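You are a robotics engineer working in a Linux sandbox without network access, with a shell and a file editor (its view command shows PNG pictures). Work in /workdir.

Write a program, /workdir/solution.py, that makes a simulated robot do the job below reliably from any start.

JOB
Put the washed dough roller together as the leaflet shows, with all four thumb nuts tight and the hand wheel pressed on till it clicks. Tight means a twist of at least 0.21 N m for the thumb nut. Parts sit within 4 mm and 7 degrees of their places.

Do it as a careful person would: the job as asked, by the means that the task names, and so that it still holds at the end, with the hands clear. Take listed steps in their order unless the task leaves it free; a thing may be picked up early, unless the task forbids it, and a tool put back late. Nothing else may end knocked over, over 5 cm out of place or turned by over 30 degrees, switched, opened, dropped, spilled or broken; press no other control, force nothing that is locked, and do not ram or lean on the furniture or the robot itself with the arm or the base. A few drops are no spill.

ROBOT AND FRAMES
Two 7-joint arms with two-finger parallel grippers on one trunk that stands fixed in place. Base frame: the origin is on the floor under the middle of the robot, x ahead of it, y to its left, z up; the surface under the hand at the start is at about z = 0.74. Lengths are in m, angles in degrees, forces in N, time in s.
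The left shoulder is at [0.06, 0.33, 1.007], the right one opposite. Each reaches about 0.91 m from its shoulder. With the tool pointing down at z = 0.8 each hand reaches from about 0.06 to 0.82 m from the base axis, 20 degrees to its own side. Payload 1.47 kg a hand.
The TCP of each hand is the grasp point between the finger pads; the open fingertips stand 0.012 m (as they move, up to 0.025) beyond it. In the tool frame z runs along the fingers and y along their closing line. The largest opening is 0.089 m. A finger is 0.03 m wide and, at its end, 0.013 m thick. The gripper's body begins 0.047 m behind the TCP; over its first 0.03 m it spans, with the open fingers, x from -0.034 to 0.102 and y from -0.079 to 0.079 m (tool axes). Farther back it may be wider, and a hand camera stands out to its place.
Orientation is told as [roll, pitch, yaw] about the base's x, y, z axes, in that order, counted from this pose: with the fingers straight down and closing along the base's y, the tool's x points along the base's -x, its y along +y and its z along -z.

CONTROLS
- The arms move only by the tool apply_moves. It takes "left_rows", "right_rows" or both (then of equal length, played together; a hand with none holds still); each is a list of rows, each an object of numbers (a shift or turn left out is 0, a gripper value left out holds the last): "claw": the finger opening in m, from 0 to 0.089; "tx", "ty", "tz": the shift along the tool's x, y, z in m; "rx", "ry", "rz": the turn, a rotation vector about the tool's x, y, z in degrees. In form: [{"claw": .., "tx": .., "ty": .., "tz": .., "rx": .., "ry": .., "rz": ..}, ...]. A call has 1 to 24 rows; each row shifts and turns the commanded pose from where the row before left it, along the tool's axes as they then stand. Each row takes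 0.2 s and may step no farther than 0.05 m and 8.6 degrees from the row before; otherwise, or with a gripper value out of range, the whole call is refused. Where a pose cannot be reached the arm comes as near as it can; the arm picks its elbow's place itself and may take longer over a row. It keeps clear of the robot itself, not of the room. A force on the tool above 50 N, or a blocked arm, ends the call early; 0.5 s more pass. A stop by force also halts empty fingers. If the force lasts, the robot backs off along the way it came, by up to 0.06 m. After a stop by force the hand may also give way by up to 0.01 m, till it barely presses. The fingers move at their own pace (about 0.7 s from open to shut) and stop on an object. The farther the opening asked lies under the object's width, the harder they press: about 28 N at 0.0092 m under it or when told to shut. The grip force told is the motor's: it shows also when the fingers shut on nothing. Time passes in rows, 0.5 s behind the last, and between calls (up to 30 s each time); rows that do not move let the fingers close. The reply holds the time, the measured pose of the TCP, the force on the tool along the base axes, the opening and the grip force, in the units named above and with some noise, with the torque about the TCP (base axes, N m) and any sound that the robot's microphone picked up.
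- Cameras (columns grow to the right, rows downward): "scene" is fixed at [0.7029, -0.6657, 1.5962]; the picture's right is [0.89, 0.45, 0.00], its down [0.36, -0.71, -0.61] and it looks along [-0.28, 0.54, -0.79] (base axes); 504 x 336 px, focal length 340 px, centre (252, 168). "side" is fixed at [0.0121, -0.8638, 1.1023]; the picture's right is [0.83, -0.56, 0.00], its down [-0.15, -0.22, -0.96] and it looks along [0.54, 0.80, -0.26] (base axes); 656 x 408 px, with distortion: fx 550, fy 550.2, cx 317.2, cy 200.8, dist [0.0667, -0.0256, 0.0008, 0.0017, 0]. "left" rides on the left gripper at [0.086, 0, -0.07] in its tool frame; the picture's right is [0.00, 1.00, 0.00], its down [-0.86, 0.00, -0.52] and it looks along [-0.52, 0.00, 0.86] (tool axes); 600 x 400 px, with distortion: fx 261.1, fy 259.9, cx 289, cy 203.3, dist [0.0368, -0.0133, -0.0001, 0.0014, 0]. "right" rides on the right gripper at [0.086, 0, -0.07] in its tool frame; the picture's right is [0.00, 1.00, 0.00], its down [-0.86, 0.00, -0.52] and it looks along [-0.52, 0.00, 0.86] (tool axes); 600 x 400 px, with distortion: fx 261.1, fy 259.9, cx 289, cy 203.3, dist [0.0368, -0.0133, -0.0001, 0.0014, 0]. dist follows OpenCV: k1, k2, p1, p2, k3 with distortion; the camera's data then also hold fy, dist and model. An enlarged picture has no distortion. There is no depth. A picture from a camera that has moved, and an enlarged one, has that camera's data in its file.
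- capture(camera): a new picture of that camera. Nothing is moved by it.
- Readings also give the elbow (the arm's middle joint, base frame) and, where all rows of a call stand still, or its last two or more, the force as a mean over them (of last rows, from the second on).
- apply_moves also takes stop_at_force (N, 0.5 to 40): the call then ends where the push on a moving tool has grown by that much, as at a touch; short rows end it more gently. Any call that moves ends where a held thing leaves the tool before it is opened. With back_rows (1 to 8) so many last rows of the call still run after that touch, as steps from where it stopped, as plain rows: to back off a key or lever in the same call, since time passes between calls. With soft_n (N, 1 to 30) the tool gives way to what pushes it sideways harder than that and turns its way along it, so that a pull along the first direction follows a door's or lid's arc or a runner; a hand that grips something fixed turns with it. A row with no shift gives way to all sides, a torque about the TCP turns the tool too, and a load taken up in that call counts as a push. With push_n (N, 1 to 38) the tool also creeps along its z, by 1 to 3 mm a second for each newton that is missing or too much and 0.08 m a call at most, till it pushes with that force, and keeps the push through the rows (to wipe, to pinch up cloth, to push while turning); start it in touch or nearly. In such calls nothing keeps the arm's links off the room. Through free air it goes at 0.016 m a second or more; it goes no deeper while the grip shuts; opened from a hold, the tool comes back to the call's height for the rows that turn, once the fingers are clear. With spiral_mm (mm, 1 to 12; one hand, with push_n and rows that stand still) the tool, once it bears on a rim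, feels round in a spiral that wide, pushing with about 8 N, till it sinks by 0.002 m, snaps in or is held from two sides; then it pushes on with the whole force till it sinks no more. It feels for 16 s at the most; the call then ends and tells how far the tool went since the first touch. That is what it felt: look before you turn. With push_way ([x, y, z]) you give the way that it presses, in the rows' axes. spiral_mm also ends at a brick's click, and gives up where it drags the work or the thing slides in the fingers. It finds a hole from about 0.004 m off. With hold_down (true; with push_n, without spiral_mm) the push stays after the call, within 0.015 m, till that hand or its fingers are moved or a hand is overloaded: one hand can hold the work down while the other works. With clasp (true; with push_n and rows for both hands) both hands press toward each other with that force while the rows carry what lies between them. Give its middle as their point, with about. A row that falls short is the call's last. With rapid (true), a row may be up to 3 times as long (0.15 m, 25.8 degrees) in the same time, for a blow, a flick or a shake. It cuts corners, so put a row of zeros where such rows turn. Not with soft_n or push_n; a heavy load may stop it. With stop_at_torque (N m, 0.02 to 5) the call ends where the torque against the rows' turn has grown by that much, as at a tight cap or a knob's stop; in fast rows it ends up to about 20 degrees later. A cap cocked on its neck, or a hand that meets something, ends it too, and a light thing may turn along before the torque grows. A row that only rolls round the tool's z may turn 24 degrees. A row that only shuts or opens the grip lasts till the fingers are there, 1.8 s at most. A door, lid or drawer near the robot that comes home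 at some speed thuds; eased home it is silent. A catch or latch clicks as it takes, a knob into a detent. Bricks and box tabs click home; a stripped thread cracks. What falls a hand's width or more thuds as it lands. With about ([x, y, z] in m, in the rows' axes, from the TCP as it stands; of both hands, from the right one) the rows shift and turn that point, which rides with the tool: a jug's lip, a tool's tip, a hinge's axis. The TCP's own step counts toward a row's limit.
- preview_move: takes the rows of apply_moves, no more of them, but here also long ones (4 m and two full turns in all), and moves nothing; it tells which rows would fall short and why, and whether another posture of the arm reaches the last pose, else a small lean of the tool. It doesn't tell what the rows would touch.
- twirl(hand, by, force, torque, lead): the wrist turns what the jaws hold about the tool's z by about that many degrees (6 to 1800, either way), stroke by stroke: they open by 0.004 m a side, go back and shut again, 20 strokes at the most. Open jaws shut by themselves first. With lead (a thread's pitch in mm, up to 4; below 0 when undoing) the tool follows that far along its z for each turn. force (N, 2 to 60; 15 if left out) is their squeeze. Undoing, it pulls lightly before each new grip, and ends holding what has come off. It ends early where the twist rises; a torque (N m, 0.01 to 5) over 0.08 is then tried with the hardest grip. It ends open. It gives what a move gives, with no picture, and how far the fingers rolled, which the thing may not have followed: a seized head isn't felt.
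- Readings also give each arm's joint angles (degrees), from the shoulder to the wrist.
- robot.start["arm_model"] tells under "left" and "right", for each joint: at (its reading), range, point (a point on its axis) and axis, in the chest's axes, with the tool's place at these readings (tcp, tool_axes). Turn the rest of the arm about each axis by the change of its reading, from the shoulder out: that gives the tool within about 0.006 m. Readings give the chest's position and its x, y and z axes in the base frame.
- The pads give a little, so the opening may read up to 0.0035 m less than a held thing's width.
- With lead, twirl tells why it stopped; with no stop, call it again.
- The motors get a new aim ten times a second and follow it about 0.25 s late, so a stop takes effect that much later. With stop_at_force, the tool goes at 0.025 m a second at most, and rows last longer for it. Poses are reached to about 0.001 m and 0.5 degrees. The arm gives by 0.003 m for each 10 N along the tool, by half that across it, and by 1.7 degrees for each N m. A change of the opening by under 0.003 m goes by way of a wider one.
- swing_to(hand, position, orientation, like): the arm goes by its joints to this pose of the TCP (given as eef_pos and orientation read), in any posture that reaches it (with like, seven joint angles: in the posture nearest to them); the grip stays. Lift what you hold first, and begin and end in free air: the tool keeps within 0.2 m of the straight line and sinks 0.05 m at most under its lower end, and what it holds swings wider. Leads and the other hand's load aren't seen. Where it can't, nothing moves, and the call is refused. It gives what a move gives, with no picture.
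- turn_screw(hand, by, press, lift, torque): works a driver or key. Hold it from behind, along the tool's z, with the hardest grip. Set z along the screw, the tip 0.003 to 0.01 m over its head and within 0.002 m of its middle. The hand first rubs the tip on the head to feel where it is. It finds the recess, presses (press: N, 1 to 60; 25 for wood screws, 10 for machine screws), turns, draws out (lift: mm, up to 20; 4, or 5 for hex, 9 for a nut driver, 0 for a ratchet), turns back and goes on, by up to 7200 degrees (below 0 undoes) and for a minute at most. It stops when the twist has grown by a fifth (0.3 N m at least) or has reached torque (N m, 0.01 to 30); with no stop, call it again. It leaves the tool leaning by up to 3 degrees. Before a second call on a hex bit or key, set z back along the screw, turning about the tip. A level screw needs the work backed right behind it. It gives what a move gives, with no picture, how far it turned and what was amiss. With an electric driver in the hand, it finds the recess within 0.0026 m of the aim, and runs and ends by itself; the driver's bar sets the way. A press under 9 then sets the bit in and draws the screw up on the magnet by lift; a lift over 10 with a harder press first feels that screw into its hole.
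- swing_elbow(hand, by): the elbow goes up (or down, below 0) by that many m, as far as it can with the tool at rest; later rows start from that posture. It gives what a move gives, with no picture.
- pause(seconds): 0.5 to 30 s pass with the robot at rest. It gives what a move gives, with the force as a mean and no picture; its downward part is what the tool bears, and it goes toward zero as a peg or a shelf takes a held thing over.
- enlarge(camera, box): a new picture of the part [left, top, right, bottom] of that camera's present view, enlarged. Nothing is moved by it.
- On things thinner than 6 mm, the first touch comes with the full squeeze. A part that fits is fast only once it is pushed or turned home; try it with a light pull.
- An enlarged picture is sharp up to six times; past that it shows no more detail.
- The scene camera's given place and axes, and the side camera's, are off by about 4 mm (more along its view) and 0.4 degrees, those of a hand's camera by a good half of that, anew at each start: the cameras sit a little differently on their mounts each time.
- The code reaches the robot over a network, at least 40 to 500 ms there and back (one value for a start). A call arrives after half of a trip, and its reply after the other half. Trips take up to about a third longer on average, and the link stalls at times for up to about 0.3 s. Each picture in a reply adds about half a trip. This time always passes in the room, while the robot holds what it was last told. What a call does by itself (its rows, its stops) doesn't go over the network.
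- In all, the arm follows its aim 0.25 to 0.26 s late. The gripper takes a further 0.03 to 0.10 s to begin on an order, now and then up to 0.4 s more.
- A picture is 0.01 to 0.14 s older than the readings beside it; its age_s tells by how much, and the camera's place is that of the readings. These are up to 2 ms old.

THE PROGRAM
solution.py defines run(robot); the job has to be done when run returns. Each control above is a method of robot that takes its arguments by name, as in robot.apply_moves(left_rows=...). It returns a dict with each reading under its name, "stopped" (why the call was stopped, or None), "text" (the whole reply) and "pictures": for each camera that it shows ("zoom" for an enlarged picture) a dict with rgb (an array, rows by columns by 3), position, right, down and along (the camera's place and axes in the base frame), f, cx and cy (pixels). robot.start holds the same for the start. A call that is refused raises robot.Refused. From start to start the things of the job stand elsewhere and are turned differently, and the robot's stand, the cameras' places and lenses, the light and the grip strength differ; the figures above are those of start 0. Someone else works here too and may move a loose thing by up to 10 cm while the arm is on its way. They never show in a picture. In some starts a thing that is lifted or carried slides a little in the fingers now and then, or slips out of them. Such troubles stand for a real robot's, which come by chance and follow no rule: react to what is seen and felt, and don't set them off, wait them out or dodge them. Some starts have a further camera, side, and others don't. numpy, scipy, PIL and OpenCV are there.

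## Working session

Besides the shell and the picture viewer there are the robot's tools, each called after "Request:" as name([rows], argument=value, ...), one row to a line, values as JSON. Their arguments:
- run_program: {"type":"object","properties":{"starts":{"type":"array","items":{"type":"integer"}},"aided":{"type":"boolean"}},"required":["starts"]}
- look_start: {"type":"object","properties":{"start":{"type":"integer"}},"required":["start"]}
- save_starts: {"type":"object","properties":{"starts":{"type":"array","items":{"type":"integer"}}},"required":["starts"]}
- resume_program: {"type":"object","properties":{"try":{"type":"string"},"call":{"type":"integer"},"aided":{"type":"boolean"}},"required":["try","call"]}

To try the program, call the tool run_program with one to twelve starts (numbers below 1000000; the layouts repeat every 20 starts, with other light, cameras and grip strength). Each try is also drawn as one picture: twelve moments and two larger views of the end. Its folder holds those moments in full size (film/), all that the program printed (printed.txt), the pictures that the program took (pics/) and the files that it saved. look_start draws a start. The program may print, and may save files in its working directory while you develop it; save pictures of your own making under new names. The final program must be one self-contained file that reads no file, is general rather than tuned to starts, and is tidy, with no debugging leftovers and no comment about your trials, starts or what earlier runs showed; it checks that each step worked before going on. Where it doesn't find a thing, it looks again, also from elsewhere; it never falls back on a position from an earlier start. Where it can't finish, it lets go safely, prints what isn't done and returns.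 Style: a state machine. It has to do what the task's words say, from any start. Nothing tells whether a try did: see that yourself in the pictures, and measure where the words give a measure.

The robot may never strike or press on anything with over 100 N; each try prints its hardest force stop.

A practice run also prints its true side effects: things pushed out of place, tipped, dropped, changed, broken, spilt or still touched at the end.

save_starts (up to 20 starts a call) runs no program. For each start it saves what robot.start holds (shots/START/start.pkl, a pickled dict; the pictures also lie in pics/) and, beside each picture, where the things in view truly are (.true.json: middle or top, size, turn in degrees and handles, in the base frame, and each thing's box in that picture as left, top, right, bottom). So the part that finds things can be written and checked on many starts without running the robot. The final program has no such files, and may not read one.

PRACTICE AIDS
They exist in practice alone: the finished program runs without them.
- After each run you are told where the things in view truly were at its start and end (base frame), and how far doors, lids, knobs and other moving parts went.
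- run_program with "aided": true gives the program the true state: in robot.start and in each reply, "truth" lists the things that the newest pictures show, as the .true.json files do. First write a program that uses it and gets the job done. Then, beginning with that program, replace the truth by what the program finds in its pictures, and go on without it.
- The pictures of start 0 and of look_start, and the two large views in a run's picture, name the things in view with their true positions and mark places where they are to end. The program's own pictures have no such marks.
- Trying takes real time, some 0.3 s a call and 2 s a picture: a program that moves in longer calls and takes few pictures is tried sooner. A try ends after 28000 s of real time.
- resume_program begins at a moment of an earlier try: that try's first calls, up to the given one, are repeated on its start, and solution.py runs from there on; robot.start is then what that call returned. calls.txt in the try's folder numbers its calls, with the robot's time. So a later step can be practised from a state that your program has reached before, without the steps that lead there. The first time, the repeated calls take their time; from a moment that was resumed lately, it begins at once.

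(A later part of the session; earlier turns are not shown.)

```bash
cd /workdir && cat src/36_relief.py; cat src/40_scene.py; cat dev/shim.py; cat dev/off.py; cat dev/t_replan.py
```

```text
# ------------------------------------------------------------------ room to move in

class Relief:
    """The height of everything on the table, on a grid of 1 mm."""
    LOW, SIZE, CELL, UNIT = np.array([0.0, -0.85]), np.array([1100, 1750]), 0.001, 0.0001
    # What it costs to have something within each margin of the fingers, and of the rest of the hand.
    FINGER_SQUEEZE = (0.005, 0.3), (0.003, 0.8), (0.002, 1.2)
    BODY_SQUEEZE = (0.009, 0.8), (0.005, 1.2), (0.003, 2.0)

    def __init__(self, bodies, ground=None):
        self.heights = np.zeros(self.SIZE[::-1], np.int16) if ground is None else ground.heights.copy()
        self.grown = {0: self.heights}
        for shape, at in bodies:
            for solid in shape.solids:
                self.add(solid, at)

    def add(self, solid, at):
        cells = np.clip((carry(at, solid.corners)[:, :2] - self.LOW) / self.CELL + 0.5, 0, self.SIZE - 1).astype(int)
        (left, near), (right, far) = cells.min(0), cells.max(0) + 1
        x = self.LOW[0] + np.arange(left, right) * self.CELL
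        y = self.LOW[1] + np.arange(near, far)[:, None] * self.CELL
        top, bottom = np.inf, -np.inf
        for normal, offset in zip(solid.planes[:, :3] @ at[:3, :3].T, solid.planes[:, 3]):
            rise = normal[2] if abs(normal[2]) > 1e-6 else 1e-6
            height = (normal @ at[:3, 3] - offset - normal[0] * x - normal[1] * y) / rise
            top, bottom = (np.minimum(top, height), bottom) if rise > 0 else (top, np.maximum(bottom, height))
        window = self.heights[near:far, left:right]
        window[:] = np.maximum(window, np.where(top >= bottom, (top - TABLE) / self.UNIT + 0.5, 0))

    def under(self, points, margin=0.0):
        """For each point, the height of the highest thing within the margin, sideways, of it."""
        cells = round(margin / self.CELL)
        if cells not in self.grown:
            form = cv2.MORPH_ELLIPSE if 1 < cells < 10 else cv2.MORPH_RECT
            self.grown[cells] = cv2.dilate(self.heights, cv2.getStructuringElement(form, (2 * cells + 1,) * 2))
        column, row = (((points[..., k] - self.LOW[k]) / self.CELL + 0.5).astype(int) for k in (0, 1))
        return TABLE + self.grown[cells].take(row * self.SIZE[0] + column, mode="clip") * self.UNIT

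    def lift(self, points, margin=0.0):
        """How far the points must rise to be over all that lies within the margin of them."""
        return (self.under(points, margin) - points[:, 2]).max()

    def rested(self, shape, at):
        return moved(at, self.lift(carry(at, shape.points)) * Z)

    def way_out(self, shape, at):
        """The shortest level shift that brings a part out from under all that hangs over it."""
        points = carry(at, shape.points)
        shifts = [distance * turned[:3, 0] for distance in np.arange(0, 0.1, 0.008) for turned in turns(Z, 30)]
        return next((by for by in shifts if self.lift(points + by) < 0.012), 0 * Z)

    def tightness(self, tool, width, opening):
        """How little room the hand has at this pose as it closes on a part; infinite if it has none."""
        fingers, rest = (carry(tool, points) for points in hand_skin(hand_at(width), hand_at(opening)))
        if self.lift(fingers, 0.001) > -0.0012 or self.lift(rest, 0.002) > -0.002:
            return np.inf
        return (sum(cost for margin, cost in self.FINGER_SQUEEZE if self.lift(fingers, margin) > -0.0012)
                + sum(cost for margin, cost in self.BODY_SQUEEZE if self.lift(rest, margin) > -margin))

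    def route(self, arm, goal, points):
        """Two poses, over the hand and over the goal, between which these points of the tool clear everything."""
        height = min(arm.now[2, 3], goal[2, 3])
        while True:
            ends = [arm.pulled_in(at_height(at, height)) if height > at[2, 3] + 0.002 else at for at in (arm.now, goal)]
            way = [ends[0], *arm.line(*ends), *(at for _, sweep in arm.legs(*ends) for at in sweep)]
            lack = max(self.lift(carry(at, points), 0.02) for at in way) + 0.02
            if lack < 0 or height >= TABLE + 0.38:
                return ends
            height = min(height + min(lack, 0.06) + 0.006, TABLE + 0.38)

    def last_low(self, arm, goal, points):
        """The farthest pose toward the goal that these points of the tool get to while they stay low."""
        last, rise = arm.now, 0.0
        for at in arm.line(arm.now, at_height(goal, arm.now[2, 3])):
            lack = self.lift(carry(at, points), 0.03) + 0.024
            if lack > 0.06:
                break
            last, rise = at, max(rise, lack)
        return moved(last, rise * Z)


# ------------------------------------------------------------------ what is where

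CLUTTER_HEIGHT, CLUTTER_OVERHANG = 0.05, 0.014


@dataclass(eq=False)
class Thing:
    """A part on the table; until it is `exact`, it is only roughly known and needs a close look."""
    kind: Kind
    at: np.ndarray
    exact: bool = True

    @property
    def body(self):
        return self.kind.bulk if self.kind.patch and not self.exact else self.kind.shape, self.at

    @property
    def middle(self):
        return carry(self.at, self.kind.core)

    def surroundings(self, margin):
        return carry(self.at, box(*zip(self.kind.shape.middle - self.kind.shape.half - margin,
                                       self.kind.shape.middle + self.kind.shape.half + margin)).corners)


class Scene:
    """The base, the parts fitted to it, the loose parts, and everything else that is on the table."""
    BASE_FREEDOM = freedom((0.004, 0.004, 0.00005), (0, 0, 2.5))

    def __init__(self):
        self.base, self.fitted, self.loose = None, [], []
        self.leaflet, self.pegs, self.cradles = [], [], []
        self.blanks = []  # places where a close look showed no part
        self.bumps = []  # tool poses that the fingers could not get down to
        self.astray, self.mishaps = None, []  # the kind of part that was last lost, and places to look for such
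        self.front, self.ground, self.reliefs = 0.2, Relief([]), {}

    def bodies(self, without=None):
        machine = [self.base.body, *self.fitted_bodies(self.base.at)] if self.base else []
        return machine + [thing.body for thing in self.loose if thing is not without]

    def fitted_bodies(self, base_at):
        return [(step.kind.shape, base_at @ step.seat) for step in self.fitted]

    def relief(self, without=None):
        bodies = self.bodies(without)
        key = self.ground, *(at.tobytes() for _, at in bodies)
        if key not in self.reliefs:
            self.reliefs = {key: Relief(bodies, self.ground)}
        return self.reliefs[key]

    def neighbours(self, part):
        """The loose things that may be in the way of the fingers at this part, the nearest first."""
        def gap(thing):
            points = carry(inverse(thing.at) @ part.at, part.kind.shape.points)
            return min(solid.gap(points).min() for solid in thing.body[0].solids)
        return sorted((thing for thing in self.loose if thing is not part and gap(thing) < 0.03), key=gap)

    def lose(self, part, way_back):
        """Notes that the part went astray where it was last taken to be, or on its way there."""
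        way = part.middle + np.linspace(0 * way_back, way_back, 1 + round(np.linalg.norm(way_back[:2]) / 0.12))
        earlier = [place for place in self.mishaps if np.linalg.norm((way - place)[:, :2], axis=1).min() > 0.08]
        self.astray, self.mishaps = part.kind, [*way, *earlier][:6]

    def read(self, views, wanted):
        """Finds the base, the wanted parts (a count for each kind) and the lie of the ground in the views."""
        self.find_base(views)
        self.loose = []
        self.leaflet = find_leaflet(views) or self.leaflet
        self.front = self.find_front(views)
        hidden = [(Shape([solid]), UPRIGHT) for solid in self.leaflet]
        chart = self.chart(views, 0.003, self.bodies() + hidden, self.front - 0.04)
        for kind in wanted:
            if not kind.patch:
                self.find_large(chart, kind, wanted[kind])
        if not self.fitted:
            lying = [freedom(0.002, (0 if thing.kind.rolls else 1, 1, 2), thing.at[:3, :3]) for thing in self.loose]
            rounds = [(0, 0.001), (0, 0.0005), (0, 0.0003), (0, 0)]
            calibrate([self.base, *self.loose], [self.BASE_FREEDOM, *lying], views, rounds)
            self.pegs = self.pegs or [(FRAME_PEGS, thing.at) for thing in self.loose if thing.kind is FRAME]
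        chart = self.chart(views, 0.002, self.bodies() + hidden, self.front + 0.002)
        self.map_ground(chart)
        for kind in sorted(wanted, key=lambda kind: -kind.patch):
            if kind.patch:
                self.find_small(chart, kind, wanted[kind])
        self.cradles = self.cradles or [thing.body for thing in self.loose
                                        if thing.kind in (STEEL_ROLLER, WOODEN_ROLLER, BAR, WHEEL)]

    def chart(self, views, cell, known, near):
        middle = self.base.at[1, 3]
        return Chart(views, (near, middle - 0.68), (0.90, middle + 0.66), cell, known)

    def find_base(self, views):
        shape, found = BASE.shape, Fit(None)
        if self.base:
            found = fit(shape, self.base.at, views, self.fitted_bodies(self.base.at), self.BASE_FREEDOM)
        if found.support < 0.4:
            chart = Chart(views, (0.15, -0.45), (0.85, 0.55), 0.004)
            for guess in outline_guesses(chart, shape, standing(shape, UPRIGHT, TABLE), range(0, 180, 6), 3):
                found = best_of([found, fit(shape, guess, views, self.fitted_bodies(guess), self.BASE_FREEDOM)])
        if found.at is None:
            raise Trouble("the base is not to be seen")
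        base = Thing(BASE, found.at)
        if not self.fitted:
            calibrate([base], [self.BASE_FREEDOM], views, [(0.008, 0), (0.006, 0), (0.003, 0), (0, 0.001), (0, 0.0005)])
            found = fit(shape, base.at, views, [], self.BASE_FREEDOM, wide=False)
        if found.support < 0.25:
            raise Trouble("the base is not to be seen")
        if self.base and self.base.at[:3, 0] @ base.at[:3, 0] < 0:
            base.at = base.at @ turn(Z, 180)
        self.base = base

    def find_front(self, views):
        """The table's front edge: where the dark floor gives way to the light top."""
        middle = self.base.at[1, 3]
        chart = Chart(views, (0.12, middle - 0.35), (self.base.at[0, 3], middle + 0.35), 0.003)
        shade, weight = chart.blend(TABLE, View.shade)
        seen = weight > 0.25
        rises = (np.diff(shade.mean(2), axis=1) * (seen[:, 1:] & seen[:, :-1])).mean(0)
        return chart.places((ndimage.gaussian_filter1d(rises, 1).argmax() + 0.5, 0))[0]

    def trust(self, place):
        """The share of its score that a find keeps, after the close looks that showed nothing at its place."""
        return 0.6 ** sum(np.linalg.norm((place - blank)[:2]) < 0.015 for blank in self.blanks)

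    def clashes(self, thing):
        """Whether the thing would lie where another is known to be."""
        points = carry(thing.at, [solid.middle for solid in thing.kind.shape.solids])
        return (any(np.linalg.norm(thing.middle - other.middle) < 0.03 for other in self.loose)
                or any(solid.gap(carry(inverse(at), points)).min() < -0.001
                       for shape, at in self.fitted_bodies(self.base.at) for solid in shape.solids))

    def large_guesses(self, chart, kind, count):
        """Batches of poses to try, each with the merit that settles the search.

        First come those lying flat, then those leaning near a mishap; at last the best so far has to do.
        """
        for rest, rise in itertools.product(kind.rests, (0.003, -0.008, 0.014)):
            yaws = range(0, 360 if kind is STEEL_ROLLER or rest is not UPRIGHT else 180, 6)
            resting = standing(kind.shape, rest, BOARD_TOP + rise)
            yield outline_guesses(chart, kind.shape, resting, yaws, count + 3), 0.44
        for place in self.mishaps:
            near = Chart(chart.views, place[:2] - 0.17, place[:2] + 0.17, 0.004)
            yield leaning_guesses(near, kind, self.relief(), 24), 0.44
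        yield [], -np.inf

    def find_large(self, chart, kind, count):
        def promise(found):
            return found.merit() * self.trust(carry(found.at, kind.core))

        fits = []
        for guesses, enough in self.large_guesses(chart, kind, count):
            fits += [take_on(kind, guess, chart.views, self.bodies()) for guess in guesses]
            for found in sorted(fits, key=promise, reverse=True):
                thing = Thing(kind, found.at, exact=found.merit() > 0.33)
                likely = promise(found) > enough and found.merit() > 0.19 and found.count > 100
                if count and likely and not self.clashes(thing):
                    self.loose.append(thing)
                    chart.hide([thing.body])
                    count -= 1
            if not count:
                return

    def find_small(self, chart, kind, count):
        """Takes the best patches on the ground; after a mishap with such a part, also those on the machine."""
        colour, core, height = kind.shape.solids[0].colour, kind.core, kind.shape.half[2]
        on_ground = patch_guesses(chart, kind, np.array([TABLE, BOARD_TOP]) + 1.2 * height, count + 9)
        guesses = [(self.ground.rested(kind.shape, pose(place - core)), score) for place, score in on_ground
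                   if self.ground.lift(place[None]) < 0.01]
        if kind is self.astray:
            alike = [(shape, at) for shape, at in self.bodies() if shape.solids[0].colour == colour]
            near = Chart(chart.views, self.base.at[:2, 3] - 0.17, self.base.at[:2, 3] + 0.17, chart.cell,
                         alike + [thing.body for thing in self.loose])
            guesses += [(pose(place - core), score)
                        for place, score in patch_guesses(near, kind, TABLE + height + np.arange(0, 0.17, 0.004), 3)]
        for at, _ in sorted(guesses, key=lambda guess: -guess[1] * self.trust(carry(guess[0], core))):
            thing = Thing(kind, at, exact=False)
            if count and all(np.linalg.norm((thing.middle - other.middle)[:2]) > kind.patch for other in self.loose
                             if other.kind is kind):
                self.loose.append(thing)
                chart.hide([thing.body])
                count -= 1

    def map_ground(self, chart):
        """Maps the boards and the clutter; the room to the left of the boards is unknown and kept out of."""
        wood, weight = chart.blend(BOARD_TOP, lambda view: view.likeness(WOOD))
        boards = [cv2.boxPoints(cv2.minAreaRect(outline)) for outline in chart.patches(wood > 128, 0.07, 0.09)]
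        odd = (weight > 0.25) & (wood / 255 + chart.colour(PLAIN, TABLE) + chart.colour(BLACK, TABLE) < 0.4)
        odd = cv2.fillPoly(odd.astype(np.uint8), [board.astype(np.int32) for board in boards], 0) if boards else odd
        feet = [chart.places(cv2.approxPolyDP(cv2.convexHull(outline), 1.5, True)[:, 0])
                for outline in chart.patches(odd, 0.02, 0.05)]
        clutter = [prism(foot, TABLE + CLUTTER_HEIGHT, CLUTTER_OVERHANG) for foot in feet]
        boards = [prism(chart.places(board), BOARD_TOP) for board in boards]
        left = max([self.base.at[1, 3] + 0.40] + [board.corners[:, 1].max() for board in boards]) + 0.16
        beyond = box((0, 1.1), (left, left + 0.3), (TABLE, TABLE + 0.6))
        self.ground = Relief([(Shape([*boards, *clutter, *self.leaflet, beyond]), UPRIGHT), *self.pegs])
        chart.hide([(Shape([prism(foot, TABLE + CLUTTER_HEIGHT)]), UPRIGHT) for foot in feet])

    def orient(self, thing, views):
        """Finds out from close views how a part lies; a small one may be beside where its patch was seen."""
        shape, core, blockers, found = thing.kind.shape, thing.kind.core, self.bodies(thing), Fit(thing.at)
        if not thing.kind.patch:
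            return max((take_on(thing.kind, thing.at @ pose(pivot) @ flip @ pose(-pivot), views, blockers)
                        for pivot in (core, shape.solids[0].middle) for flip in FLIPS), key=Fit.merit)
        ground, (resting, leaning) = self.relief(thing), thing.kind.orientations
        here, beside = [thing.middle], circle(Z, thing.middle, 0.009, 6)
        for places, batch, degrees in ((here, resting, (8, 8, 13)), (here, leaning, 15), (beside, resting, (8, 8, 13))):
            rough = []
            for place, turned in itertools.product(places, batch):
                start = moved(turned, place - carry(turned, core))
                start = moved(start, np.clip(ground.lift(carry(start, shape.points)), -0.006, 0.006) * Z)
                loose = freedom(0.0045, degrees, lever=-turned[:3, :3] @ core)
                rough.append(search(shape, start, views, [], loose, most=110, draws=600))
            for start in sorted(rough, key=lambda each: -each.support)[:6]:
                loose = freedom(0.0015, 6, lever=-start.at[:3, :3] @ core)
                found = best_of([found, fit(shape, start.at, views, blockers, loose)])
            if found.support > 0.56:
                break
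        return either_way_up(shape, found, views, blockers) if thing.kind is NUT else found

    def clearings(self, arms, radius):
        """The flattest open places: one for each arm and one for both."""
        relief, stride = Relief(self.cradles, self.relief()), 5
        heights = relief.heights[::stride, ::stride] * relief.UNIT + TABLE
        places = relief.LOW + np.dstack(np.mgrid[:heights.shape[0], :heights.shape[1]][::-1]) * stride * relief.CELL
        surveyed = (places[..., 0] > self.front) & (np.abs(places[..., 1] - self.base.at[1, 3]) < 0.56)
        room = sum(ndimage.distance_transform_edt((np.abs(heights - level) < 0.001) & surveyed)
                   for level in (TABLE, BOARD_TOP)) * stride * relief.CELL
        reaches = [np.linalg.norm(places - arm.shoulder[:2], axis=2) for arm in arms]
        awkward = [np.maximum(np.abs(reach - 0.45) - 0.12, 0) for reach in reaches]
        airy = ndimage.distance_transform_edt(heights < TABLE + 0.06) * stride * relief.CELL
        far = np.linalg.norm(places - self.base.at[:2, 3], axis=2)
        scores = (np.minimum(room, radius + 0.015) + 0.3 * np.minimum(room, radius + 0.05)
                  + 0.12 * np.minimum(airy, 0.2) - 0.03 * far)
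        return [places.reshape(-1, 2)[np.argmax(scores - 0.4 * cost)] for cost in (sum(awkward), *awkward)]


# ================= dev shim (logging only) =================
import pickle as _pk, time as _tm, sys as _sys, traceback as _tb, resource as _rs
np.set_printoptions(suppress=True, precision=1, linewidth=200)
_KINDS = (BASE, FRAME, STEEL_ROLLER, WOODEN_ROLLER, GAP_BLOCK, TOP_BLOCK, FEED_TABLE, BAR, NUT, WHEEL)
_S = dict(t=0.0, truth=[], n=0, t0=_tm.time(), job=None, pic=0, all={})
_log = open('log.txt', 'w'); _rec = open('rec.pkl', 'wb')
def _L(*a):
    print(f"{_S['t']:7.1f} {_tm.time()-_S['t0']:5.0f} #{_S['n']}", *a, file=_log, flush=True)
def _name(shape):
    for k in _KINDS:
        if k.shape is shape: return k.name
        if 'bulk' in k.__dict__ and k.bulk is shape: return 'bulk:' + k.name
def _vid(v):
    if not hasattr(v, 'vid'):
        v.vid = _S['pic'] = _S['pic'] + 1
        _pk.dump(('view', v.vid, dict(png=cv2.imencode('.jpg', v.rgb, [cv2.IMWRITE_JPEG_QUALITY, 98, cv2.IMWRITE_JPEG_SAMPLING_FACTOR, cv2.IMWRITE_JPEG_SAMPLING_FACTOR_444])[1].tobytes(), focal=v.focal, centre=v.centre, tool=v.tool, mount=v.camera.mount,
                 cast=v.camera.cast, side=v.camera.arm.side, opening=2 * abs(v.hand[0].solids[0].corners[:, 1]).min())), _rec)
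    return v.vid
def _err(name, at):
    k = [k for k in _KINDS if k.name == name][0]
    ts = [t for t in _S['truth'] if t['name'] == ('roller base' if k is BASE else name)]
    if not ts: return ''
    c = carry(at, k.shape.middle); t = min(ts, key=lambda t: np.linalg.norm(c - t['centre']))
    if np.linalg.norm(c - t['centre']) > .03: return 'err -'
    return f"err {1000*(c-t['centre'])} yaw {(heading(at)-t['yaw']+45)%90-45:.1f} tilt {np.degrees(np.arccos(np.clip(at[2,2],-1,1))):.1f}/{t['tilt']}"
class _Proxy:
    def __init__(s, r): s._r = r; s.Refused = r.Refused; s.start = r.start
    def __getattr__(s, name):
        f = getattr(s._r, name)
        def call(**kw):
            _S['n'] += 1
            try: r = f(**kw)
            except s.Refused as e:
                _L('   REFUSED', name, e, kw); raise
            _S['t'] = r.get('time_s', _S['t'])
            if r.get('truth') is not None and r.get('pictures'): _S['truth'] = r['truth']; _S['all'].update({(t['name'], tuple(np.round(t['centre'], 2))): t for t in r['truth']})
            h = 'left' if 'left_rows' in kw or kw.get('hand') == 'left' else 'right'
            if name == 'preview_move':
                if 'fall short' in r['text']: _L('   preview', r['text'][:300])
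            elif 'time_s' in r:
                rows = kw.get(h + '_rows', []); opts = {k: v for k, v in kw.items() if 'rows' not in k}
                extra = [l for l in r['text'].split('\n') if not l.startswith(('time_s', 'left_', 'right_', 'chest', 'left joints', 'right joints', 'truth'))]
                _L(f"     {h[0]} {len(rows)}r {opts or ''} p{np.array(r[h+'_eef_pos'])*1000} o{np.array(r[h+'_orientation'])} F{np.array(r.get(h+'_mean force', r[h+'_wrist_force']))} T{r[h+'_ft_torque']} w{r[h+'_width']*1000:.1f} e{np.array(r[h+'_elbow'])*100}", *extra, 'KEY heard' if r.get('heard') else '')
            if r.get('pictures') and name not in ('capture', 'enlarge'): _L('   (pictures in reply)', list(r['pictures']))
            return r
        return call
_fit = fit
def fit(shape, start, views, blockers, loose, wide=True):
    found = _fit(shape, start, views, blockers, loose, wide)
    who = _sys._getframe(1).f_code.co_name
    if who == "steady_or_shifted":
        who = "measure" if _sys._getframe(2).f_code.co_name == "measure" else "check"
    if who not in ('take_on', 'orient', 'find_large', 'calibrate', '<genexpr>', 'find_astray', 'take_on'):
        ids = [_vid(v) for v in views]
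        _pk.dump(('fit', who, _S['n'], _name(shape), start, ids, [(_name(s), a) for s, a in blockers], loose, wide, (found.at, found.support, found.count), _S['truth']), _rec); _rec.flush()
        tw = twist_between(start, found.at)
        _L(f"  fit {who} {_name(shape)} v{ids if len(ids)<5 else len(ids)} sup {found.support:.2f} n {found.count} d{1000*(carry(found.at,shape.middle)-carry(start,shape.middle))} r{np.degrees(tw[3:])}", _err(_name(shape), found.at))
    return found
_orient = Scene.orient
def _o(self, thing, views):
    t0 = _tm.process_time(); found = _orient(self, thing, views); ids = [_vid(v) for v in views]
    _pk.dump(('orient', _S['n'], thing.kind.name, thing.at, thing.exact, ids, [(_name(s), a) for s, a in self.bodies(thing)], (found.at, found.support, found.count), _S['truth']), _rec); _rec.flush()
    _L(f"  orient {thing.kind.name} v{ids} sup {found.support:.2f}/{found.weakest:.2f} n {found.count} d{1000*(carry(found.at,thing.kind.core)-thing.middle)} z{found.at[2,:3]*10}", _err(thing.kind.name, found.at), f'{_tm.process_time()-t0:.1f}s')
    return found
Scene.orient = _o
_read = Scene.read
def _r(self, views, wanted, *more):
    _pk.dump(('survey', _S['n'], [_vid(v) for v in views], {k.name: n for k, n in wanted.items()}, self.base and self.base.at, [LEAFLET.index(s) for s in self.fitted]), _rec); _rec.flush()
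    _read(self, views, wanted, *more)
    _pk.dump(('loose', [(t.kind.name, t.at, t.exact) for t in self.loose], list(_S['all'].values())), _rec); _S['all'] = {}
    _pk.dump(('ground', cv2.imencode('.png', self.ground.heights.view(np.uint16))[1].tobytes(), self.front), _rec)
    _L('  scene', [(t.kind.name, (t.middle * 1000).round().astype(int).tolist()) for t in [self.base] + self.loose], 'front', self.front)
Scene.read = _r
def _wrap(name):
    f = getattr(Assembly, name)
    def g(self):
        _L(name.upper(), self.part and self.part.kind.name); t0 = _tm.process_time()
        try: r = f(self)
        except Exception as e:
            _L('TROUBLE', name, repr(e)); raise
        if name == 'plan':
            p = self.plan_made
            _L(f"  plan {p.arm.side} cost {p.cost:.1f} grip p{p.grip.at[:3,3]*1000} z{p.grip.at[:3,2]} w{p.grip.width} open {p.pick.opening:.3f} pick {p.pick.cost:.1f} goal {p.goal.step.seat[:3,3]*1000 if p.goal.step else ('RELAY', p.goal.at[:3,3]*1000)} {_tm.process_time()-t0:.1f}s")
        if name == 'choose' and globals().get('STOP_AFTER', 99) <= len(self.scene.fitted): return State.FINISH
        return r
    setattr(Assembly, name, g)
for _s in State:
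    if _s is not State.END: _wrap(_s.name.lower())
def run(robot):
    try: Assembly(_Proxy(robot)).run()
    except Exception:
        _L(_tb.format_exc()); print(_tb.format_exc()[-900:])
    print(f"sim {_S['t']:.0f} s, real {_tm.time()-_S['t0']:.0f} s, cpu {_tm.process_time():.0f} s, {_S['n']} calls, {_rs.getrusage(0).ru_maxrss//1000} MB")
    _log.close(); _rec.close()
"""offline helpers: load a survey, draw overlays"""
import pickle,time,glob,sys,types,os,json
open('/workdir/dev/all.py','w').write(''.join(open(f).read() for f in sorted(glob.glob('/workdir/src/[0-9]*.py'))))
exec(compile(open('/workdir/dev/all.py').read(),'/workdir/dev/all.py','exec'))
from PIL import Image
np.set_printoptions(suppress=True,precision=2,linewidth=170)
KINDS={k.name:k for k in (BASE,FRAME,STEEL_ROLLER,WOODEN_ROLLER,GAP_BLOCK,TOP_BLOCK,FEED_TABLE,BAR,NUT,WHEEL)}; KINDS['roller base']=BASE
def load(path):
    d=pickle.load(open(path,'rb'))
    rb=types.SimpleNamespace(start=d['start'])
    arms={h:Arm(rb,h) for h in ('left','right')}; views=[]; truth={}
    for h,p,rd,tr in d['views']:
        arms[h].read(rd); views.append(View(arms[h].camera,p))
        for t in tr or []: truth[(t['name'],tuple(t['centre']))]=t
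    for t in d['start'].get('truth',[]): truth[(t['name'],tuple(t['centre']))]=t
    return arms,views,list(truth.values())
def true_pose(t):
    k=KINDS[t['name']]; c=np.array(t['centre']); yaw=t['yaw']
    if k in(STEEL_ROLLER,WOODEN_ROLLER,WHEEL): yaw=-90+((yaw+90)%180-90)
    T=turn(Z,yaw); return k,moved(T,c-T[:3,:3]@k.shape.middle)
def overlay(v,items,scale=1):
    im=cv2.resize(v.rgb,None,fx=scale,fy=scale,interpolation=cv2.INTER_CUBIC)
    for sh,T in items:
        m=Marks(v,sh,T,[o for o in items if o[1] is not T],.002,2000)
        if m.count>=8:
            pl,w=m.match(np.zeros(m.count),0)
            for u,ww in zip((m.pixels+.5)*scale-.5,w/np.maximum(m.weights,.01)): cv2.circle(im,(int(u[0]*16),int(u[1]*16)),14,(0,255,255) if ww>.3 else (255,0,255),-1,cv2.LINE_AA,4)
    return im
def sheet(ims,cols,path='/workdir/dev/v.png'):
    h=max(i.shape[0] for i in ims); w=max(i.shape[1] for i in ims)
    out=np.zeros((h*-(-len(ims)//cols),w*cols,3),np.uint8)
    for k,i in enumerate(ims): out[k//cols*h:k//cols*h+i.shape[0],k%cols*w:k%cols*w+i.shape[1]]=i
    Image.fromarray(out).save(path)
def relief_image(r,s=4): return cv2.applyColorMap((np.sqrt(r.heights[::s,::s]/3000).clip(0,1)*255).astype(np.uint8),cv2.COLORMAP_TURBO)[...,::-1].copy()
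SURVEY_FILES=sorted(glob.glob('/workdir/runs/009*/survey.pkl'))
"""t_replan.py RUN surveyIndex kindprefix : planner on a recorded scene"""
__name__='x'; exec(open('/workdir/dev/t_mc.py').read())
def scene_at(run,k):
    r=Rec(run); e=[e for e in r.events if e[0]=='survey'][k]; g=[e for e in r.events if e[0]=='ground'][k]; l=[e for e in r.events if e[0]=='loose'][k]
    s=Scene(); s.ground.heights[:]=cv2.imdecode(np.frombuffer(g[1],np.uint8),-1).view(np.int16); s.front=g[2]
    s.base=Thing(BASE,e[4]); s.fitted=[LEAFLET[i] for i in e[5]]; s.loose=[Thing(KINDS[n],a,x) for n,a,x in l[1]]
    return r,s,e
if len(sys.argv)>3:
    r,s,e=scene_at(sys.argv[1],int(sys.argv[2]))
    part=min([t for t in s.loose if t.kind.name.startswith(sys.argv[3])],key=lambda t:np.linalg.norm(t.middle-s.base.middle))
    t0=time.time(); pl=Planner(ARMS,s,part); p=pl.plan(on_table(part.at),[seat_of(st,s.base) for st in LEAFLET if st not in s.fitted and st.kind is part.kind])
    print(part.middle,part.at[:3,:3].round(2).tolist(),describe(p),p.arm and (p.arm.side,p.grip.width,p.grip.at[:3,3],p.pick.tool[:3,2],p.pick.cost),'%.1f s'%(time.time()-t0))
    im=relief_image(s.relief(),2); v=min([r.view(i) for i in e[2]],key=lambda v:np.linalg.norm(v.project(part.middle[None])[0]-v.size/2))
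    sheet([np.ascontiguousarray(im[::-1,::-1].transpose(1,0,2)),overlay(v,s.bodies())],2)
```

```bash
cd /workdir && sed -n 260,340p src/11_parts.py; cat dev/rec.py; sed -n 1,40p dev/t_mc.py; grep -h "fit measure thumb nut" runs/03[0-9]*/log.txt | awk '{print}' | grep -v " d\[[- ]*0\.[0-9]* *[- ]*0\.[0-9]* *[- ]*0\.[0-9]*\]" | cut -c1-140 | head -40; grep -l "cannot be brought home" runs/03*/log.txt
```

```text
           + pinch((0, 0, 0.0075), Z, 0.015, (0.005,), (0,), ROUGH, X), 0.015)
WHEEL = Kind("hand wheel", wheel_shape(), turns(X, 15), [UPRIGHT, ON_END],
             pinch((0.009, 0, 0), Y, 0.052, (0.011, 0.008), STEEP)
             + pinch((0.003, 0, 0), Y, 0.052, (0.007,), STEEP), 0.022)


@dataclass(eq=False)
class Step:
    """A part's seat on the base, and the way out of it.

    Coming in along that way, the part first meets something at `entry` and slides on easily up to `short`.
    """
    kind: Kind
    seat: np.ndarray
    entry: float
    short: float = 0.0
    out: tuple = (0, 0, 1)


THREAD_LENGTH, THREAD_PITCH = 0.0075, 0.00125
LEAFLET = [
    *(Step(FRAME, shift(i * FRAME_X, 0, 0.014), 0.148) for i in SIGNS),
    Step(STEEL_ROLLER, shift(0, 0, 0.054), 0.091),
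    *(Step(GAP_BLOCK, shift(i * FRAME_X, 0, 0.078), 0.075) for i in SIGNS),
    *(Step(FEED_TABLE, shift(0, j * PEG_Y, PEG_SHOULDER + 0.0005), 0.0095) for j in SIGNS),
    Step(WOODEN_ROLLER, shift(0, 0, 0.1015), 0.043),
    *(Step(TOP_BLOCK, shift(i * FRAME_X, 0, 0.1226), 0.0275) for i in SIGNS),
    *(Step(BAR, shift(i * FRAME_X, 0, 0.142), 0.025) for i in SIGNS),
    *(Step(NUT, shift(i * FRAME_X, j * ROD_Y, 0.147), 0.015, THREAD_LENGTH) for i in SIGNS for j in SIGNS),
    Step(WHEEL, shift(0.118, 0, 0.054), 0.0185, 0.005, (1, 0, 0)),
]
"""load rec.pkl of a run"""
exec(open('/workdir/dev/off.py').read())
class Rec:
    def __init__(s,run):
        s.run=run; s.raw={}; s.events=[]; s.cache={}
        f=open(f'/workdir/runs/{run}/rec.pkl','rb')
        while True:
            try: e=pickle.load(f)
            except Exception: break
            if e[0]=='view': s.raw[e[1]]=e[2]
            else: s.events.append(e)
    def view(s,i):
        d=s.raw[i]; v=View.__new__(View)
        v.camera=type('Cam',(),dict(mount=d['mount'],cast=d['cast'],side=d['side']))()
        v.rgb=cv2.imdecode(np.frombuffer(d['png'],np.uint8),1); v.focal=d['focal']; v.centre=d['centre']; v.tool=d['tool']
        v.size=np.array(v.rgb.shape[1::-1]); v.matrix=np.vstack([np.c_[np.diag(v.focal),v.centre],Z]); v.hand=hand_at(d['opening']),v.tool; v.likenesses={}
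        return v
    def fits(s,who=None,name=None):
        for e in s.events:
            if e[0]=='fit' and who in(None,e[1]) and (name is None or e[3] in name):
                yield types.SimpleNamespace(who=e[1],n=e[2],kind=KINDS[e[3]],start=e[4],ids=e[5],blockers=bodies_of(e[6]),loose=e[7],wide=e[8],at=e[9][0],support=e[9][1],count=e[9][2],truth=e[10])
    def orients(s):
        for e in s.events:
            if e[0]=='orient': yield types.SimpleNamespace(n=e[1],kind=KINDS[e[2]],start=e[3],exact=e[4],ids=e[5],blockers=bodies_of(e[6]),at=e[7][0],support=e[7][1],count=e[7][2],truth=e[8])
def bodies_of(l): return [(KINDS[n[5:]].bulk if n.startswith('bulk:') else KINDS[n].shape,a) for n,a in l]
def crop(v,shape,at,blockers=(),size=440,pad=.25,marks=True):
    px=v.project(carry(at,shape.corners)); lo,hi=px.min(0),px.max(0); lo=np.maximum(lo,0); hi=np.minimum(hi,v.size); c=(lo+hi)/2; h=max((hi-lo).max()*(.5+pad),10); k=size/(2*h)
    M=np.array([[k,0,size/2-k*c[0]],[0,k,size/2-k*c[1]]]); im=cv2.warpAffine(v.rgb,M,(size,size),flags=cv2.INTER_CUBIC)
    m=Marks(v,shape,at,list(blockers),.002,2000)
    if m.count>=8 and marks:
        pl,w=m.match(np.zeros(m.count),0)
        for u,ww in zip(m.pixels@M[:,:2].T+M[:,2],w/np.maximum(m.weights,.01)): cv2.circle(im,(int(u[0]*16),int(u[1]*16)),20,(0,255,255) if ww>.3 else (255,0,255),-1,cv2.LINE_AA,4)
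    return im
def truth_err(kind,at,truth):
    ts=[t for t in truth if KINDS.get(t['name']) is kind]; c=carry(at,kind.shape.middle)
    d=min([c-t['centre'] for t in ts],key=np.linalg.norm,default=np.ones(3))
    return d*1000 if np.linalg.norm(d)<.03 else np.full(3,np.nan)
"""Monte-Carlo of the planner: t_mc.py mode n [kinds]; mode: open (every rest, open table) | near (against the base) | on (on the assembly)"""
exec(open('/workdir/dev/rec.py').read())
def scene_of(run,k=0):
    r=Rec(run); g=[e for e in r.events if e[0]=='ground'][k]; s=Scene()
    s.ground.heights[:]=cv2.imdecode(np.frombuffer(g[1],np.uint8),-1).view(np.int16); s.front=g[2]
    f=[f for f in r.fits('measure') if f.kind is BASE][0]; s.base=Thing(BASE,f.start); return s
ARMS=list(load(SURVEY_FILES[0])[0].values())
def describe(p): return 'NONE' if not p.arm else f"{p.cost:.0f}{'s' if p.grip.cost>=ROUGH else ''}{'' if p.goal.step else 'R'}"
if __name__=='__main__':
    mode,n=sys.argv[1],int(sys.argv[2]); rng=np.random.default_rng(1)
    scenes=[scene_of(r) for r in ('022_start48','022_start32','022_start33','022_start34','022_start35','022_start36')]
    for kind in dict.fromkeys(st.kind for st in LEAFLET):
        if sys.argv[3:] and kind.name not in sys.argv[3:]: continue
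        out=[]; t0=time.time(); i=[st.kind for st in LEAFLET].index(kind); cnt=sum(st.kind is kind for st in LEAFLET)
        rests=kind.rests+([turn(Y,62)] if kind is WHEEL else [])
        for k in range(n):
            s=scenes[k%6]; j=i+rng.integers(cnt); s.fitted=LEAFLET[:j]; s.loose=[]; rel=s.relief()
            rest=rests[k%len(rests)] if mode=='open' else rests[0] if rng.random()<.4 and kind is not FRAME else rests[1 if kind is FRAME else rng.integers(min(len(rests),3))]
            low=Relief([(Shape([BASE.shape.solids[0]]),s.base.at)],s.ground)
            for _ in range(5000):
                T=turn(Z,rng.uniform(0,360))@rest; c=s.base.at[:3,3]+np.r_[rng.uniform(-.3,.3,2),0]
                at=moved(T,c-carry(T,kind.shape.middle)); at=(rel if mode=='on' else s.ground).rested(kind.shape,at); P=carry(at,kind.shape.points)
                if P[:,0].min()<s.front or s.ground.lift(P*(1,1,0)+(0,0,TABLE))>.012: continue
                if mode=='open' and rel.lift(P,.03)<.012 and P[:,0].max()<.75: break
                if mode=='on' and P[:,2].min()>TABLE+.011 and (np.abs(carry(inverse(s.base.at),c)[:2])<(.1,.07)).all(): break
                if mode=='near' and low.lift(P)<.001 and np.min(BASE.shape.solids[0].gap(carry(inverse(s.base.at),P*(1,1,0)+(0,0,TABLE+.006))))<.015 and all(min(so.gap(carry(inverse(a),P)).min() for so in sh.solids)>0 for sh,a in s.bodies()): break
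            part=Thing(kind,at); s.loose=[part]
            pl=Planner(ARMS,s,part); p=pl.plan(on_table(at),[seat_of(st,s.base) for st in LEAFLET[j:] if st.kind is kind])
            w=np.linalg.norm(pl.relief.way_out(kind.shape,at))
            out.append(f"{[r is rest for r in rests].index(True)}:{describe(p)}{'>%.0f'%(w*1000) if w else ''}")
        print(f"{kind.name} ({len(kind.spare_grips)}) {(time.time()-t0)/n:.0f}s",*out,flush=True)
 1297.5  2146 #592   fit measure thumb nut v[126] sup 0.67 n 83 d[-0.1  0.   0. ] r[-0.4  0.3  0. ] 
 1297.5  2146 #592   fit measure thumb nut v[126] sup 0.67 n 83 d[-0.2 -0.1 -0. ] r[-1.   0.5  0. ] 
 1103.8  1679 #539   fit measure thumb nut v[124] sup 0.58 n 84 d[-0.3 -0.3 -0. ] r[-0.2  0.1 -0. ] 
 1103.8  1679 #539   fit measure thumb nut v[124] sup 0.61 n 84 d[-1.1 -1.1 -1.2] r[-1.   0.6  0. ] 
 1215.1  1902 #580   fit measure thumb nut v[130] sup 0.61 n 83 d[-1.3 -1.3 -1.4] r[-0.4 -0.1  0. ] 
 1224.1  1920 #585   fit measure thumb nut v[131] sup 0.66 n 79 d[-0.8 -0.8 -1.1] r[-0.8  0.4  0. ] 
  938.4  1377 #538   fit measure thumb nut v[124] sup 0.60 n 77 d[-0.2 -0.3 -0. ] r[-0.2  0.3 -0. ] 
 1160.3  1860 #636   fit measure thumb nut v[136] sup 0.67 n 77 d[-0.3 -0.4  0. ] r[ 0.  -0.1 -0. ] 
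 1160.3  1860 #636   fit measure thumb nut v[136] sup 0.69 n 77 d[-1.4 -1.  -1.3] r[-0.5  0.6 -0. ] 
 1331.7  2269 #723   fit measure thumb nut v[155] sup 0.63 n 78 d[-0.1 -0.2 -0. ] r[ 0.4 -0.8 -0. ] 
  769.2  1396 #423   fit measure thumb nut v[85] sup 0.68 n 83 d[ 0.4  0.2 -0. ] r[ 0.1 -0.2  0. ] 
  876.3  1649 #469   fit measure thumb nut v[91] sup 0.66 n 83 d[-0.2 -0.  -0. ] r[-0.1  0.2  0. ] 
  621.2   983 #377   fit measure thumb nut v[77] sup 0.75 n 77 d[-0.2 -0.  -0. ] r[ 0. -0. -0.] 
  729.8  1231 #426   fit measure thumb nut v[83] sup 0.62 n 84 d[-0.3 -0.4 -0. ] r[ 0.2 -0.2 -0. ] 
  729.8  1231 #426   fit measure thumb nut v[83] sup 0.63 n 84 d[-1.2 -1.1 -1.2] r[-0.3  0.4  0. ] 
  847.2  1486 #475   fit measure thumb nut v[89] sup 0.62 n 82 d[-0.1 -0.3 -0. ] r[-0.7  0.6  0. ] 
  847.2  1486 #475   fit measure thumb nut v[89] sup 0.63 n 82 d[-0.6 -1.1 -0.8] r[-1.7  1.3 -0. ] 
  771.2  1263 #444   fit measure thumb nut v[96] sup 0.72 n 84 d[ 0.1 -0.1 -0. ] r[ 0.5 -0.4 -0. ] 
  771.2  1263 #444   fit measure thumb nut v[96] sup 0.72 n 84 d[ 0.1 -0.1  0. ] r[ 0.6 -0.7 -0. ] 
 1006.3  1744 #548   fit measure thumb nut v[109] sup 0.69 n 82 d[ 0.1 -0.  -0. ] r[-0.4  0.1  0. ] 
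 1006.3  1744 #548   fit measure thumb nut v[109] sup 0.70 n 82 d[0.2 0.  0. ] r[-0.6 -0.  -0. ] 
  686.7  1037 #417   fit measure thumb nut v[90] sup 0.73 n 83 d[-1.   0.2  0.6] r[-0.  -0.1 -0. ] 
  686.7  1037 #417   fit measure thumb nut v[90] sup 0.73 n 83 d[-1.   0.1  0.6] r[-0.1 -0.3 -0. ] 
  632.2   942 #343   fit measure thumb nut v[73] sup 0.69 n 84 d[ 0.3 -0.   0. ] r[ 0. -0. -0.] 
  750.2  1204 #391   fit measure thumb nut v[79] sup 0.72 n 75 d[ 0.2 -0.7 -1.1] r[-0.6  0.   0. ] 
  919.7  1643 #490   fit measure thumb nut v[95] sup 0.70 n 84 d[ 1.2 -0.4  2.1] r[-0.9 -2.8 -0. ] 
  675.9  1009 #345   fit measure thumb nut v[72] sup 0.65 n 77 d[-1.1 -0.9 -1.5] r[-0.3  0.3  0. ] 
  928.9  1546 #439   fit measure thumb nut v[84] sup 0.68 n 84 d[-0.4 -1.  -0.4] r[-0.7  0.9 -0. ] 
  800.2  1266 #424   fit measure thumb nut v[90] sup 0.74 n 84 d[-0.9 -0.8 -1.1] r[-1.   0.7  0. ] 
  907.4  1482 #469   fit measure thumb nut v[96] sup 0.71 n 83 d[-0.   0.1 -0. ] r[-0.1  0.1 -0. ] 
  768.4  1050 #402   fit measure thumb nut v[94] sup 0.77 n 84 d[-0.4 -0.6 -1. ] r[-0.3  0.5 -0. ] 
  900.8  1349 #457   fit measure thumb nut v[103] sup 0.76 n 77 d[-0.9 -1.7 -1. ] r[-1.5  0.7  0. ] 
 1161.1  1895 #561   fit measure thumb nut v[115] sup 0.60 n 74 d[ 1.1 -0.4  1.5] r[-3.2 -9.7 -0. ] 
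 1267.4  1965 #608   fit measure thumb nut v[121] sup 0.73 n 77 d[-1.2 -0.9 -1.1] r[-1.1  1.3  0. ] 
  705.7  1081 #384   fit measure thumb nut v[82] sup 0.71 n 84 d[-0.1 -0.4 -0. ] r[-0.4  0.3  0. ] 
  705.7  1081 #384   fit measure thumb nut v[82] sup 0.72 n 84 d[-0.5 -1.  -0.7] r[-1.2  0.6  0. ] 
  926.3  1548 #473   fit measure thumb nut v[94] sup 0.76 n 83 d[ 0.  -0.2 -0. ] r[ 0.1 -0.1 -0. ] 
  899.0  1427 #476   fit measure thumb nut v[101] sup 0.66 n 83 d[-0.8 -0.9 -1.5] r[-0.1 -0.2 -0. ] 
  684.0   922 #388   fit measure thumb nut v[88] sup 0.69 n 84 d[-0.1 -0.1 -0. ] r[-0.4  0.3  0. ] 
  804.0  1183 #440   fit measure thumb nut v[95] sup 0.69 n 84 d[-0.1 -0.  -0. ] r[-0.1  0.1  0. ] 
runs/030_start248/log.txt
runs/031_start264/log.txt
runs/039_start303/log.txt
```

```bash
cd /workdir && sed -n 575,715p runs/039_start303/log.txt | grep -E "scene|orient|plan|TROUBLE|CHECK|TIGHTEN" | cut -c1-220; cat dev/t_drop0.py
```

```text
  851.6  1449 #428   orient thumb nut v[93, 94] sup 0.65/0.60 n 163 d[-1.5 -3.2  0.3] z[-0.3  0.2 10. ]  0.2s
  851.6  1450 #429   plan right cost 0.1 grip p[ 0.   0.  28.2] z[ 0.  0. -1.] w0.03 open 0.048 pick 0.1 goal [ 85.  36. 147.] 0.0s
  855.1  1452 #430      r 0r {'hand': 'right', 'position': [0.4567133718656803, -0.35801755620891035, 0.8324389694128116], 'orientation': [-0.04157174899741024, -2.137080802810499, 165.15891672041624], 'like': [-4.208760
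  868.1  1470 #437      r 0r {'hand': 'right', 'position': [0.4136724077416894, -0.16257117835000795, 0.8085965358701217], 'orientation': [-0.41724515026257963, -0.5216238095752065, -159.2197232877307], 'like': [25.18122
  872.9  1478 #439      r 0r {'hand': 'right', 'position': [0.382366984700039, -0.024193448600013656, 0.9519262087321689], 'orientation': [0.0, 0.0, -134.16464138143203], 'like': [43.4932735949108, -3.7918389167363156, 1
  882.5  1496 #445 TIGHTEN thumb nut
  959.3  1711 #465 CHECK thumb nut
  961.0  1713 #466      r 0r {'hand': 'right', 'position': [0.33774881288784475, 0.008082612216906974, 1.1128145816181967], 'orientation': [0.0, -1.2722218725854067e-14, 143.48663209943925], 'like': [50.5974793074478, -7
  964.0  1718 #468      r 0r {'hand': 'right', 'position': [0.2522974032053336, 0.027617342281734625, 1.083631034836488], 'orientation': [0.0, -1.2722218725854067e-14, -136.51336790056075], 'like': [61.73535330330292, -1
  967.9  1724 #470      r 0r {'hand': 'right', 'position': [0.4106145856379485, -0.36610994560675325, 0.9674674068426116], 'orientation': [0.0, -1.2722218725854067e-14, 163.45388431109373], 'like': [-5.874337817957579, -
  970.1  1728 #472      r 0r {'hand': 'right', 'position': [0.46601691217224955, -0.4755798314440627, 0.9491149517132303], 'orientation': [0.0, -1.2722218725854067e-14, 123.45388431109373], 'like': [-19.72186082019978, -
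  970.1  1729 #473   orient thumb nut v[99, 100] sup 0.68/0.62 n 168 d[-0.2 -4.3 -0. ] z[-0.1 -0.  10. ]  0.3s
  970.1  1730 #474   plan right cost 0.0 grip p[ 0.   0.  28.2] z[ 0.  0. -1.] w0.03 open 0.048 pick 0.0 goal [-85.  36. 147.] 0.1s
  973.7  1733 #475      r 0r {'hand': 'right', 'position': [0.44561313883896625, -0.4488947963118218, 0.8321616175350547], 'orientation': [-0.07871202081758666, -0.7790880312528649, 178.88301131493438], 'like': [-17.0780
  990.1  1758 #484      r 0r {'hand': 'right', 'position': [0.5180478211899786, -0.1753837126339286, 0.8488422559812014], 'orientation': [-0.033617401608436064, -0.23319491510740617, -158.0599907784783], 'like': [18.6481
  994.4  1767 #486      r 0r {'hand': 'right', 'position': [0.54706694966597, -0.0660571976875001, 0.9517265425203394], 'orientation': [0.0, 0.0, -149.16464138143195], 'like': [28.454438254764387, 16.674103968169778, -2.
  999.7  1780 #489 TIGHTEN thumb nut
 1077.6  1993 #510 CHECK thumb nut
 1079.7  1995 #511      r 0r {'hand': 'right', 'position': [0.5125795505499016, -0.02317443680811883, 1.1128145816181965], 'orientation': [0.0, -1.2722218725854067e-14, 128.45189455935102], 'like': [34.135137934621184, 1
 1082.7  1999 #513      r 0r {'hand': 'right', 'position': [0.43512065036884007, 0.017858085392866783, 1.083631034836488], 'orientation': [0.0, -1.2722218725854067e-14, -151.54810544064898], 'like': [42.84132476065414, 6
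 1085.6  2004 #515      r 0r {'hand': 'right', 'position': [0.36541588419090953, -0.4650819229801102, 1.0084674068426114], 'orientation': [0.0, 0.0, 144.87598113650162], 'like': [-23.85319397388271, -28.05491502862542, -
 1088.0  2007 #517      r 0r {'hand': 'right', 'position': [0.3830548469888407, -0.586498316774606, 0.9901149517132305], 'orientation': [-6.3611093629270335e-15, -1.2722218725854067e-14, 104.87598113650162], 'like': [-38
 1088.0  2009 #518   orient thumb nut v[105, 106] sup 0.17/0.02 n 173 d[ 11.9   5.4 -14. ] z[1.3 9.8 1.1]  0.9s
 1088.0  2009 #518 TROUBLE choose Trouble('the thumb nut is not where it was seen')
 1094.7  2015 #520      r 0r {'hand': 'right', 'position': [0.4443630600306952, -0.42578374196829016, 1.0543116616630377], 'orientation': [0.0, -1.2722218725854067e-14, -99.99999999999999], 'like': [-13.989471404629908, 
 1100.2  2022 #523      r 0r {'hand': 'right', 'position': [0.6016866005782263, -0.29658294803519486, 1.0526671580488474], 'orientation': [-1.2722218725854067e-14, 11.999999999999991, 160.00000000000003], 'like': [5.5117
 1103.3  2026 #525      r 0r {'hand': 'right', 'position': [0.5994694923413574, -0.26714878268550846, 1.0451735012372143], 'orientation': [0.0, -10.000000000000002, 75.00000000000003], 'like': [2.7168857074744954, 9.8217
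 1106.5  2030 #527      r 0r {'hand': 'right', 'position': [0.46015935607823044, 0.00577441412816735, 1.0509257477915226], 'orientation': [1.2722218725854067e-14, -5.000000000000007, 140.0], 'like': [37.81898610899661, 9
 1112.3  2037 #529      r 0r {'hand': 'right', 'position': [0.4811819082467863, -0.13257501013159095, 1.055305474002727], 'orientation': [0.0, 4.999999999999995, -59.99999999999999], 'like': [22.660397452193266, -2.37508
 1115.1  2041 #531      r 0r {'hand': 'right', 'position': [0.24, -0.5, 1.08], 'orientation': [0.0, -1.2722218725854067e-14, -163.3634229583833], 'like': [-43.35482230416663, -45.27582265372761, -4.4478069373591364e-14, 
 1117.7  2044 #532      l 0r {'hand': 'left', 'position': [0.44436306003069515, 0.40472797197174537, 1.0543116616630377], 'orientation': [-6.3611093629270335e-15, -1.2722218725854067e-14, 100.00000000000001], 'like': [-1
 1121.7  2049 #534      l 0r {'hand': 'left', 'position': [0.6016866005782263, 0.27552717803865007, 1.0526671580488474], 'orientation': [0.0, 11.999999999999991, -160.0], 'like': [7.8998768603133165, 4.053916604389034, 1
 1125.6  2055 #536      l 0r {'hand': 'left', 'position': [0.5994694923413574, 0.2460930126889637, 1.0451735012372143], 'orientation': [0.0, -10.000000000000002, -75.00000000000003], 'like': [5.001226863409909, 10.087953
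 1128.6  2059 #538      l 0r {'hand': 'left', 'position': [0.46015935607823044, -0.02683018412471208, 1.0509257477915226], 'orientation': [-1.2722218725854067e-14, -5.000000000000007, -140.0], 'like': [39.584130447081336
 1134.4  2066 #540      l 0r {'hand': 'left', 'position': [0.4811819082467863, 0.11151924013504623, 1.055305474002727], 'orientation': [0.0, 4.999999999999995, 59.99999999999999], 'like': [25.003889420665494, -0.73073161
 1134.4  2069 #541   scene [('base', [473, -11, 746]), ('hand wheel', [564, -399, 775]), ('thumb nut', [888, 205, 747])] front 0.3015
 1134.4  2069 #541 TROUBLE choose Trouble('there is no good look at the thumb nut')
 1139.7  2074 #543      l 0r {'hand': 'left', 'position': [0.5, 0.3386962787678913, 1.0538996212986047], 'orientation': [-6.3611093629270335e-15, 9.99999999999999, 90.0], 'like': [-6.31210043720964, -7.0937848838861886, 
 1143.6  2079 #545      l 0r {'hand': 'left', 'position': [0.4906177641121089, 0.2636798935900465, 1.0538996212986047], 'orientation': [0.0, 9.99999999999999, -169.99999999999997], 'like': [10.458113822670354, -16.153052
 1147.4  2084 #547      l 0r {'hand': 'left', 'position': [0.5, 0.013986635851573406, 1.0543116616630377], 'orientation': [0.0, -1.2722218725854067e-14, -90.0], 'like': [35.69278354115685, 12.568496719408664, 9.094398542
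exec(open('/workdir/dev/rec.py').read())
for run in ['024_start%d'%s for s in (60,61,62,64,77,78)]:
    r=Rec(run); L=[e for e in r.events if e[0]=='loose']; S=[e for e in r.events if e[0]=='survey']
    first=None
    for k,(l,s) in enumerate(zip(L,S)):
        big=[t for t in l[2] if t['name'] in KINDS and not KINDS[t['name']].patch and KINDS[t['name']] is not BASE]
        if first is None: first=big; print(run,'base',(s[4] is not None and s[4][:3,3].round(3)))
        out=[]
        for t in big:
            still=any(u['name']==t['name'] and np.linalg.norm(np.array(u['centre'])-t['centre'])<.004 for u in first)
            d=min([np.linalg.norm(carry(a,KINDS[n].shape.middle)-t['centre']) for n,a,_ in l[1] if n==t['name']]+[1])
            if d>.006: out.append(f"{t['name']} {np.round(t['centre'],3)} tilt {t['tilt']} d={d*1000:.0f}")
        print('  ',k,len(s[2]),'views',len(l[1]),'found;', ' | '.join(out))
```

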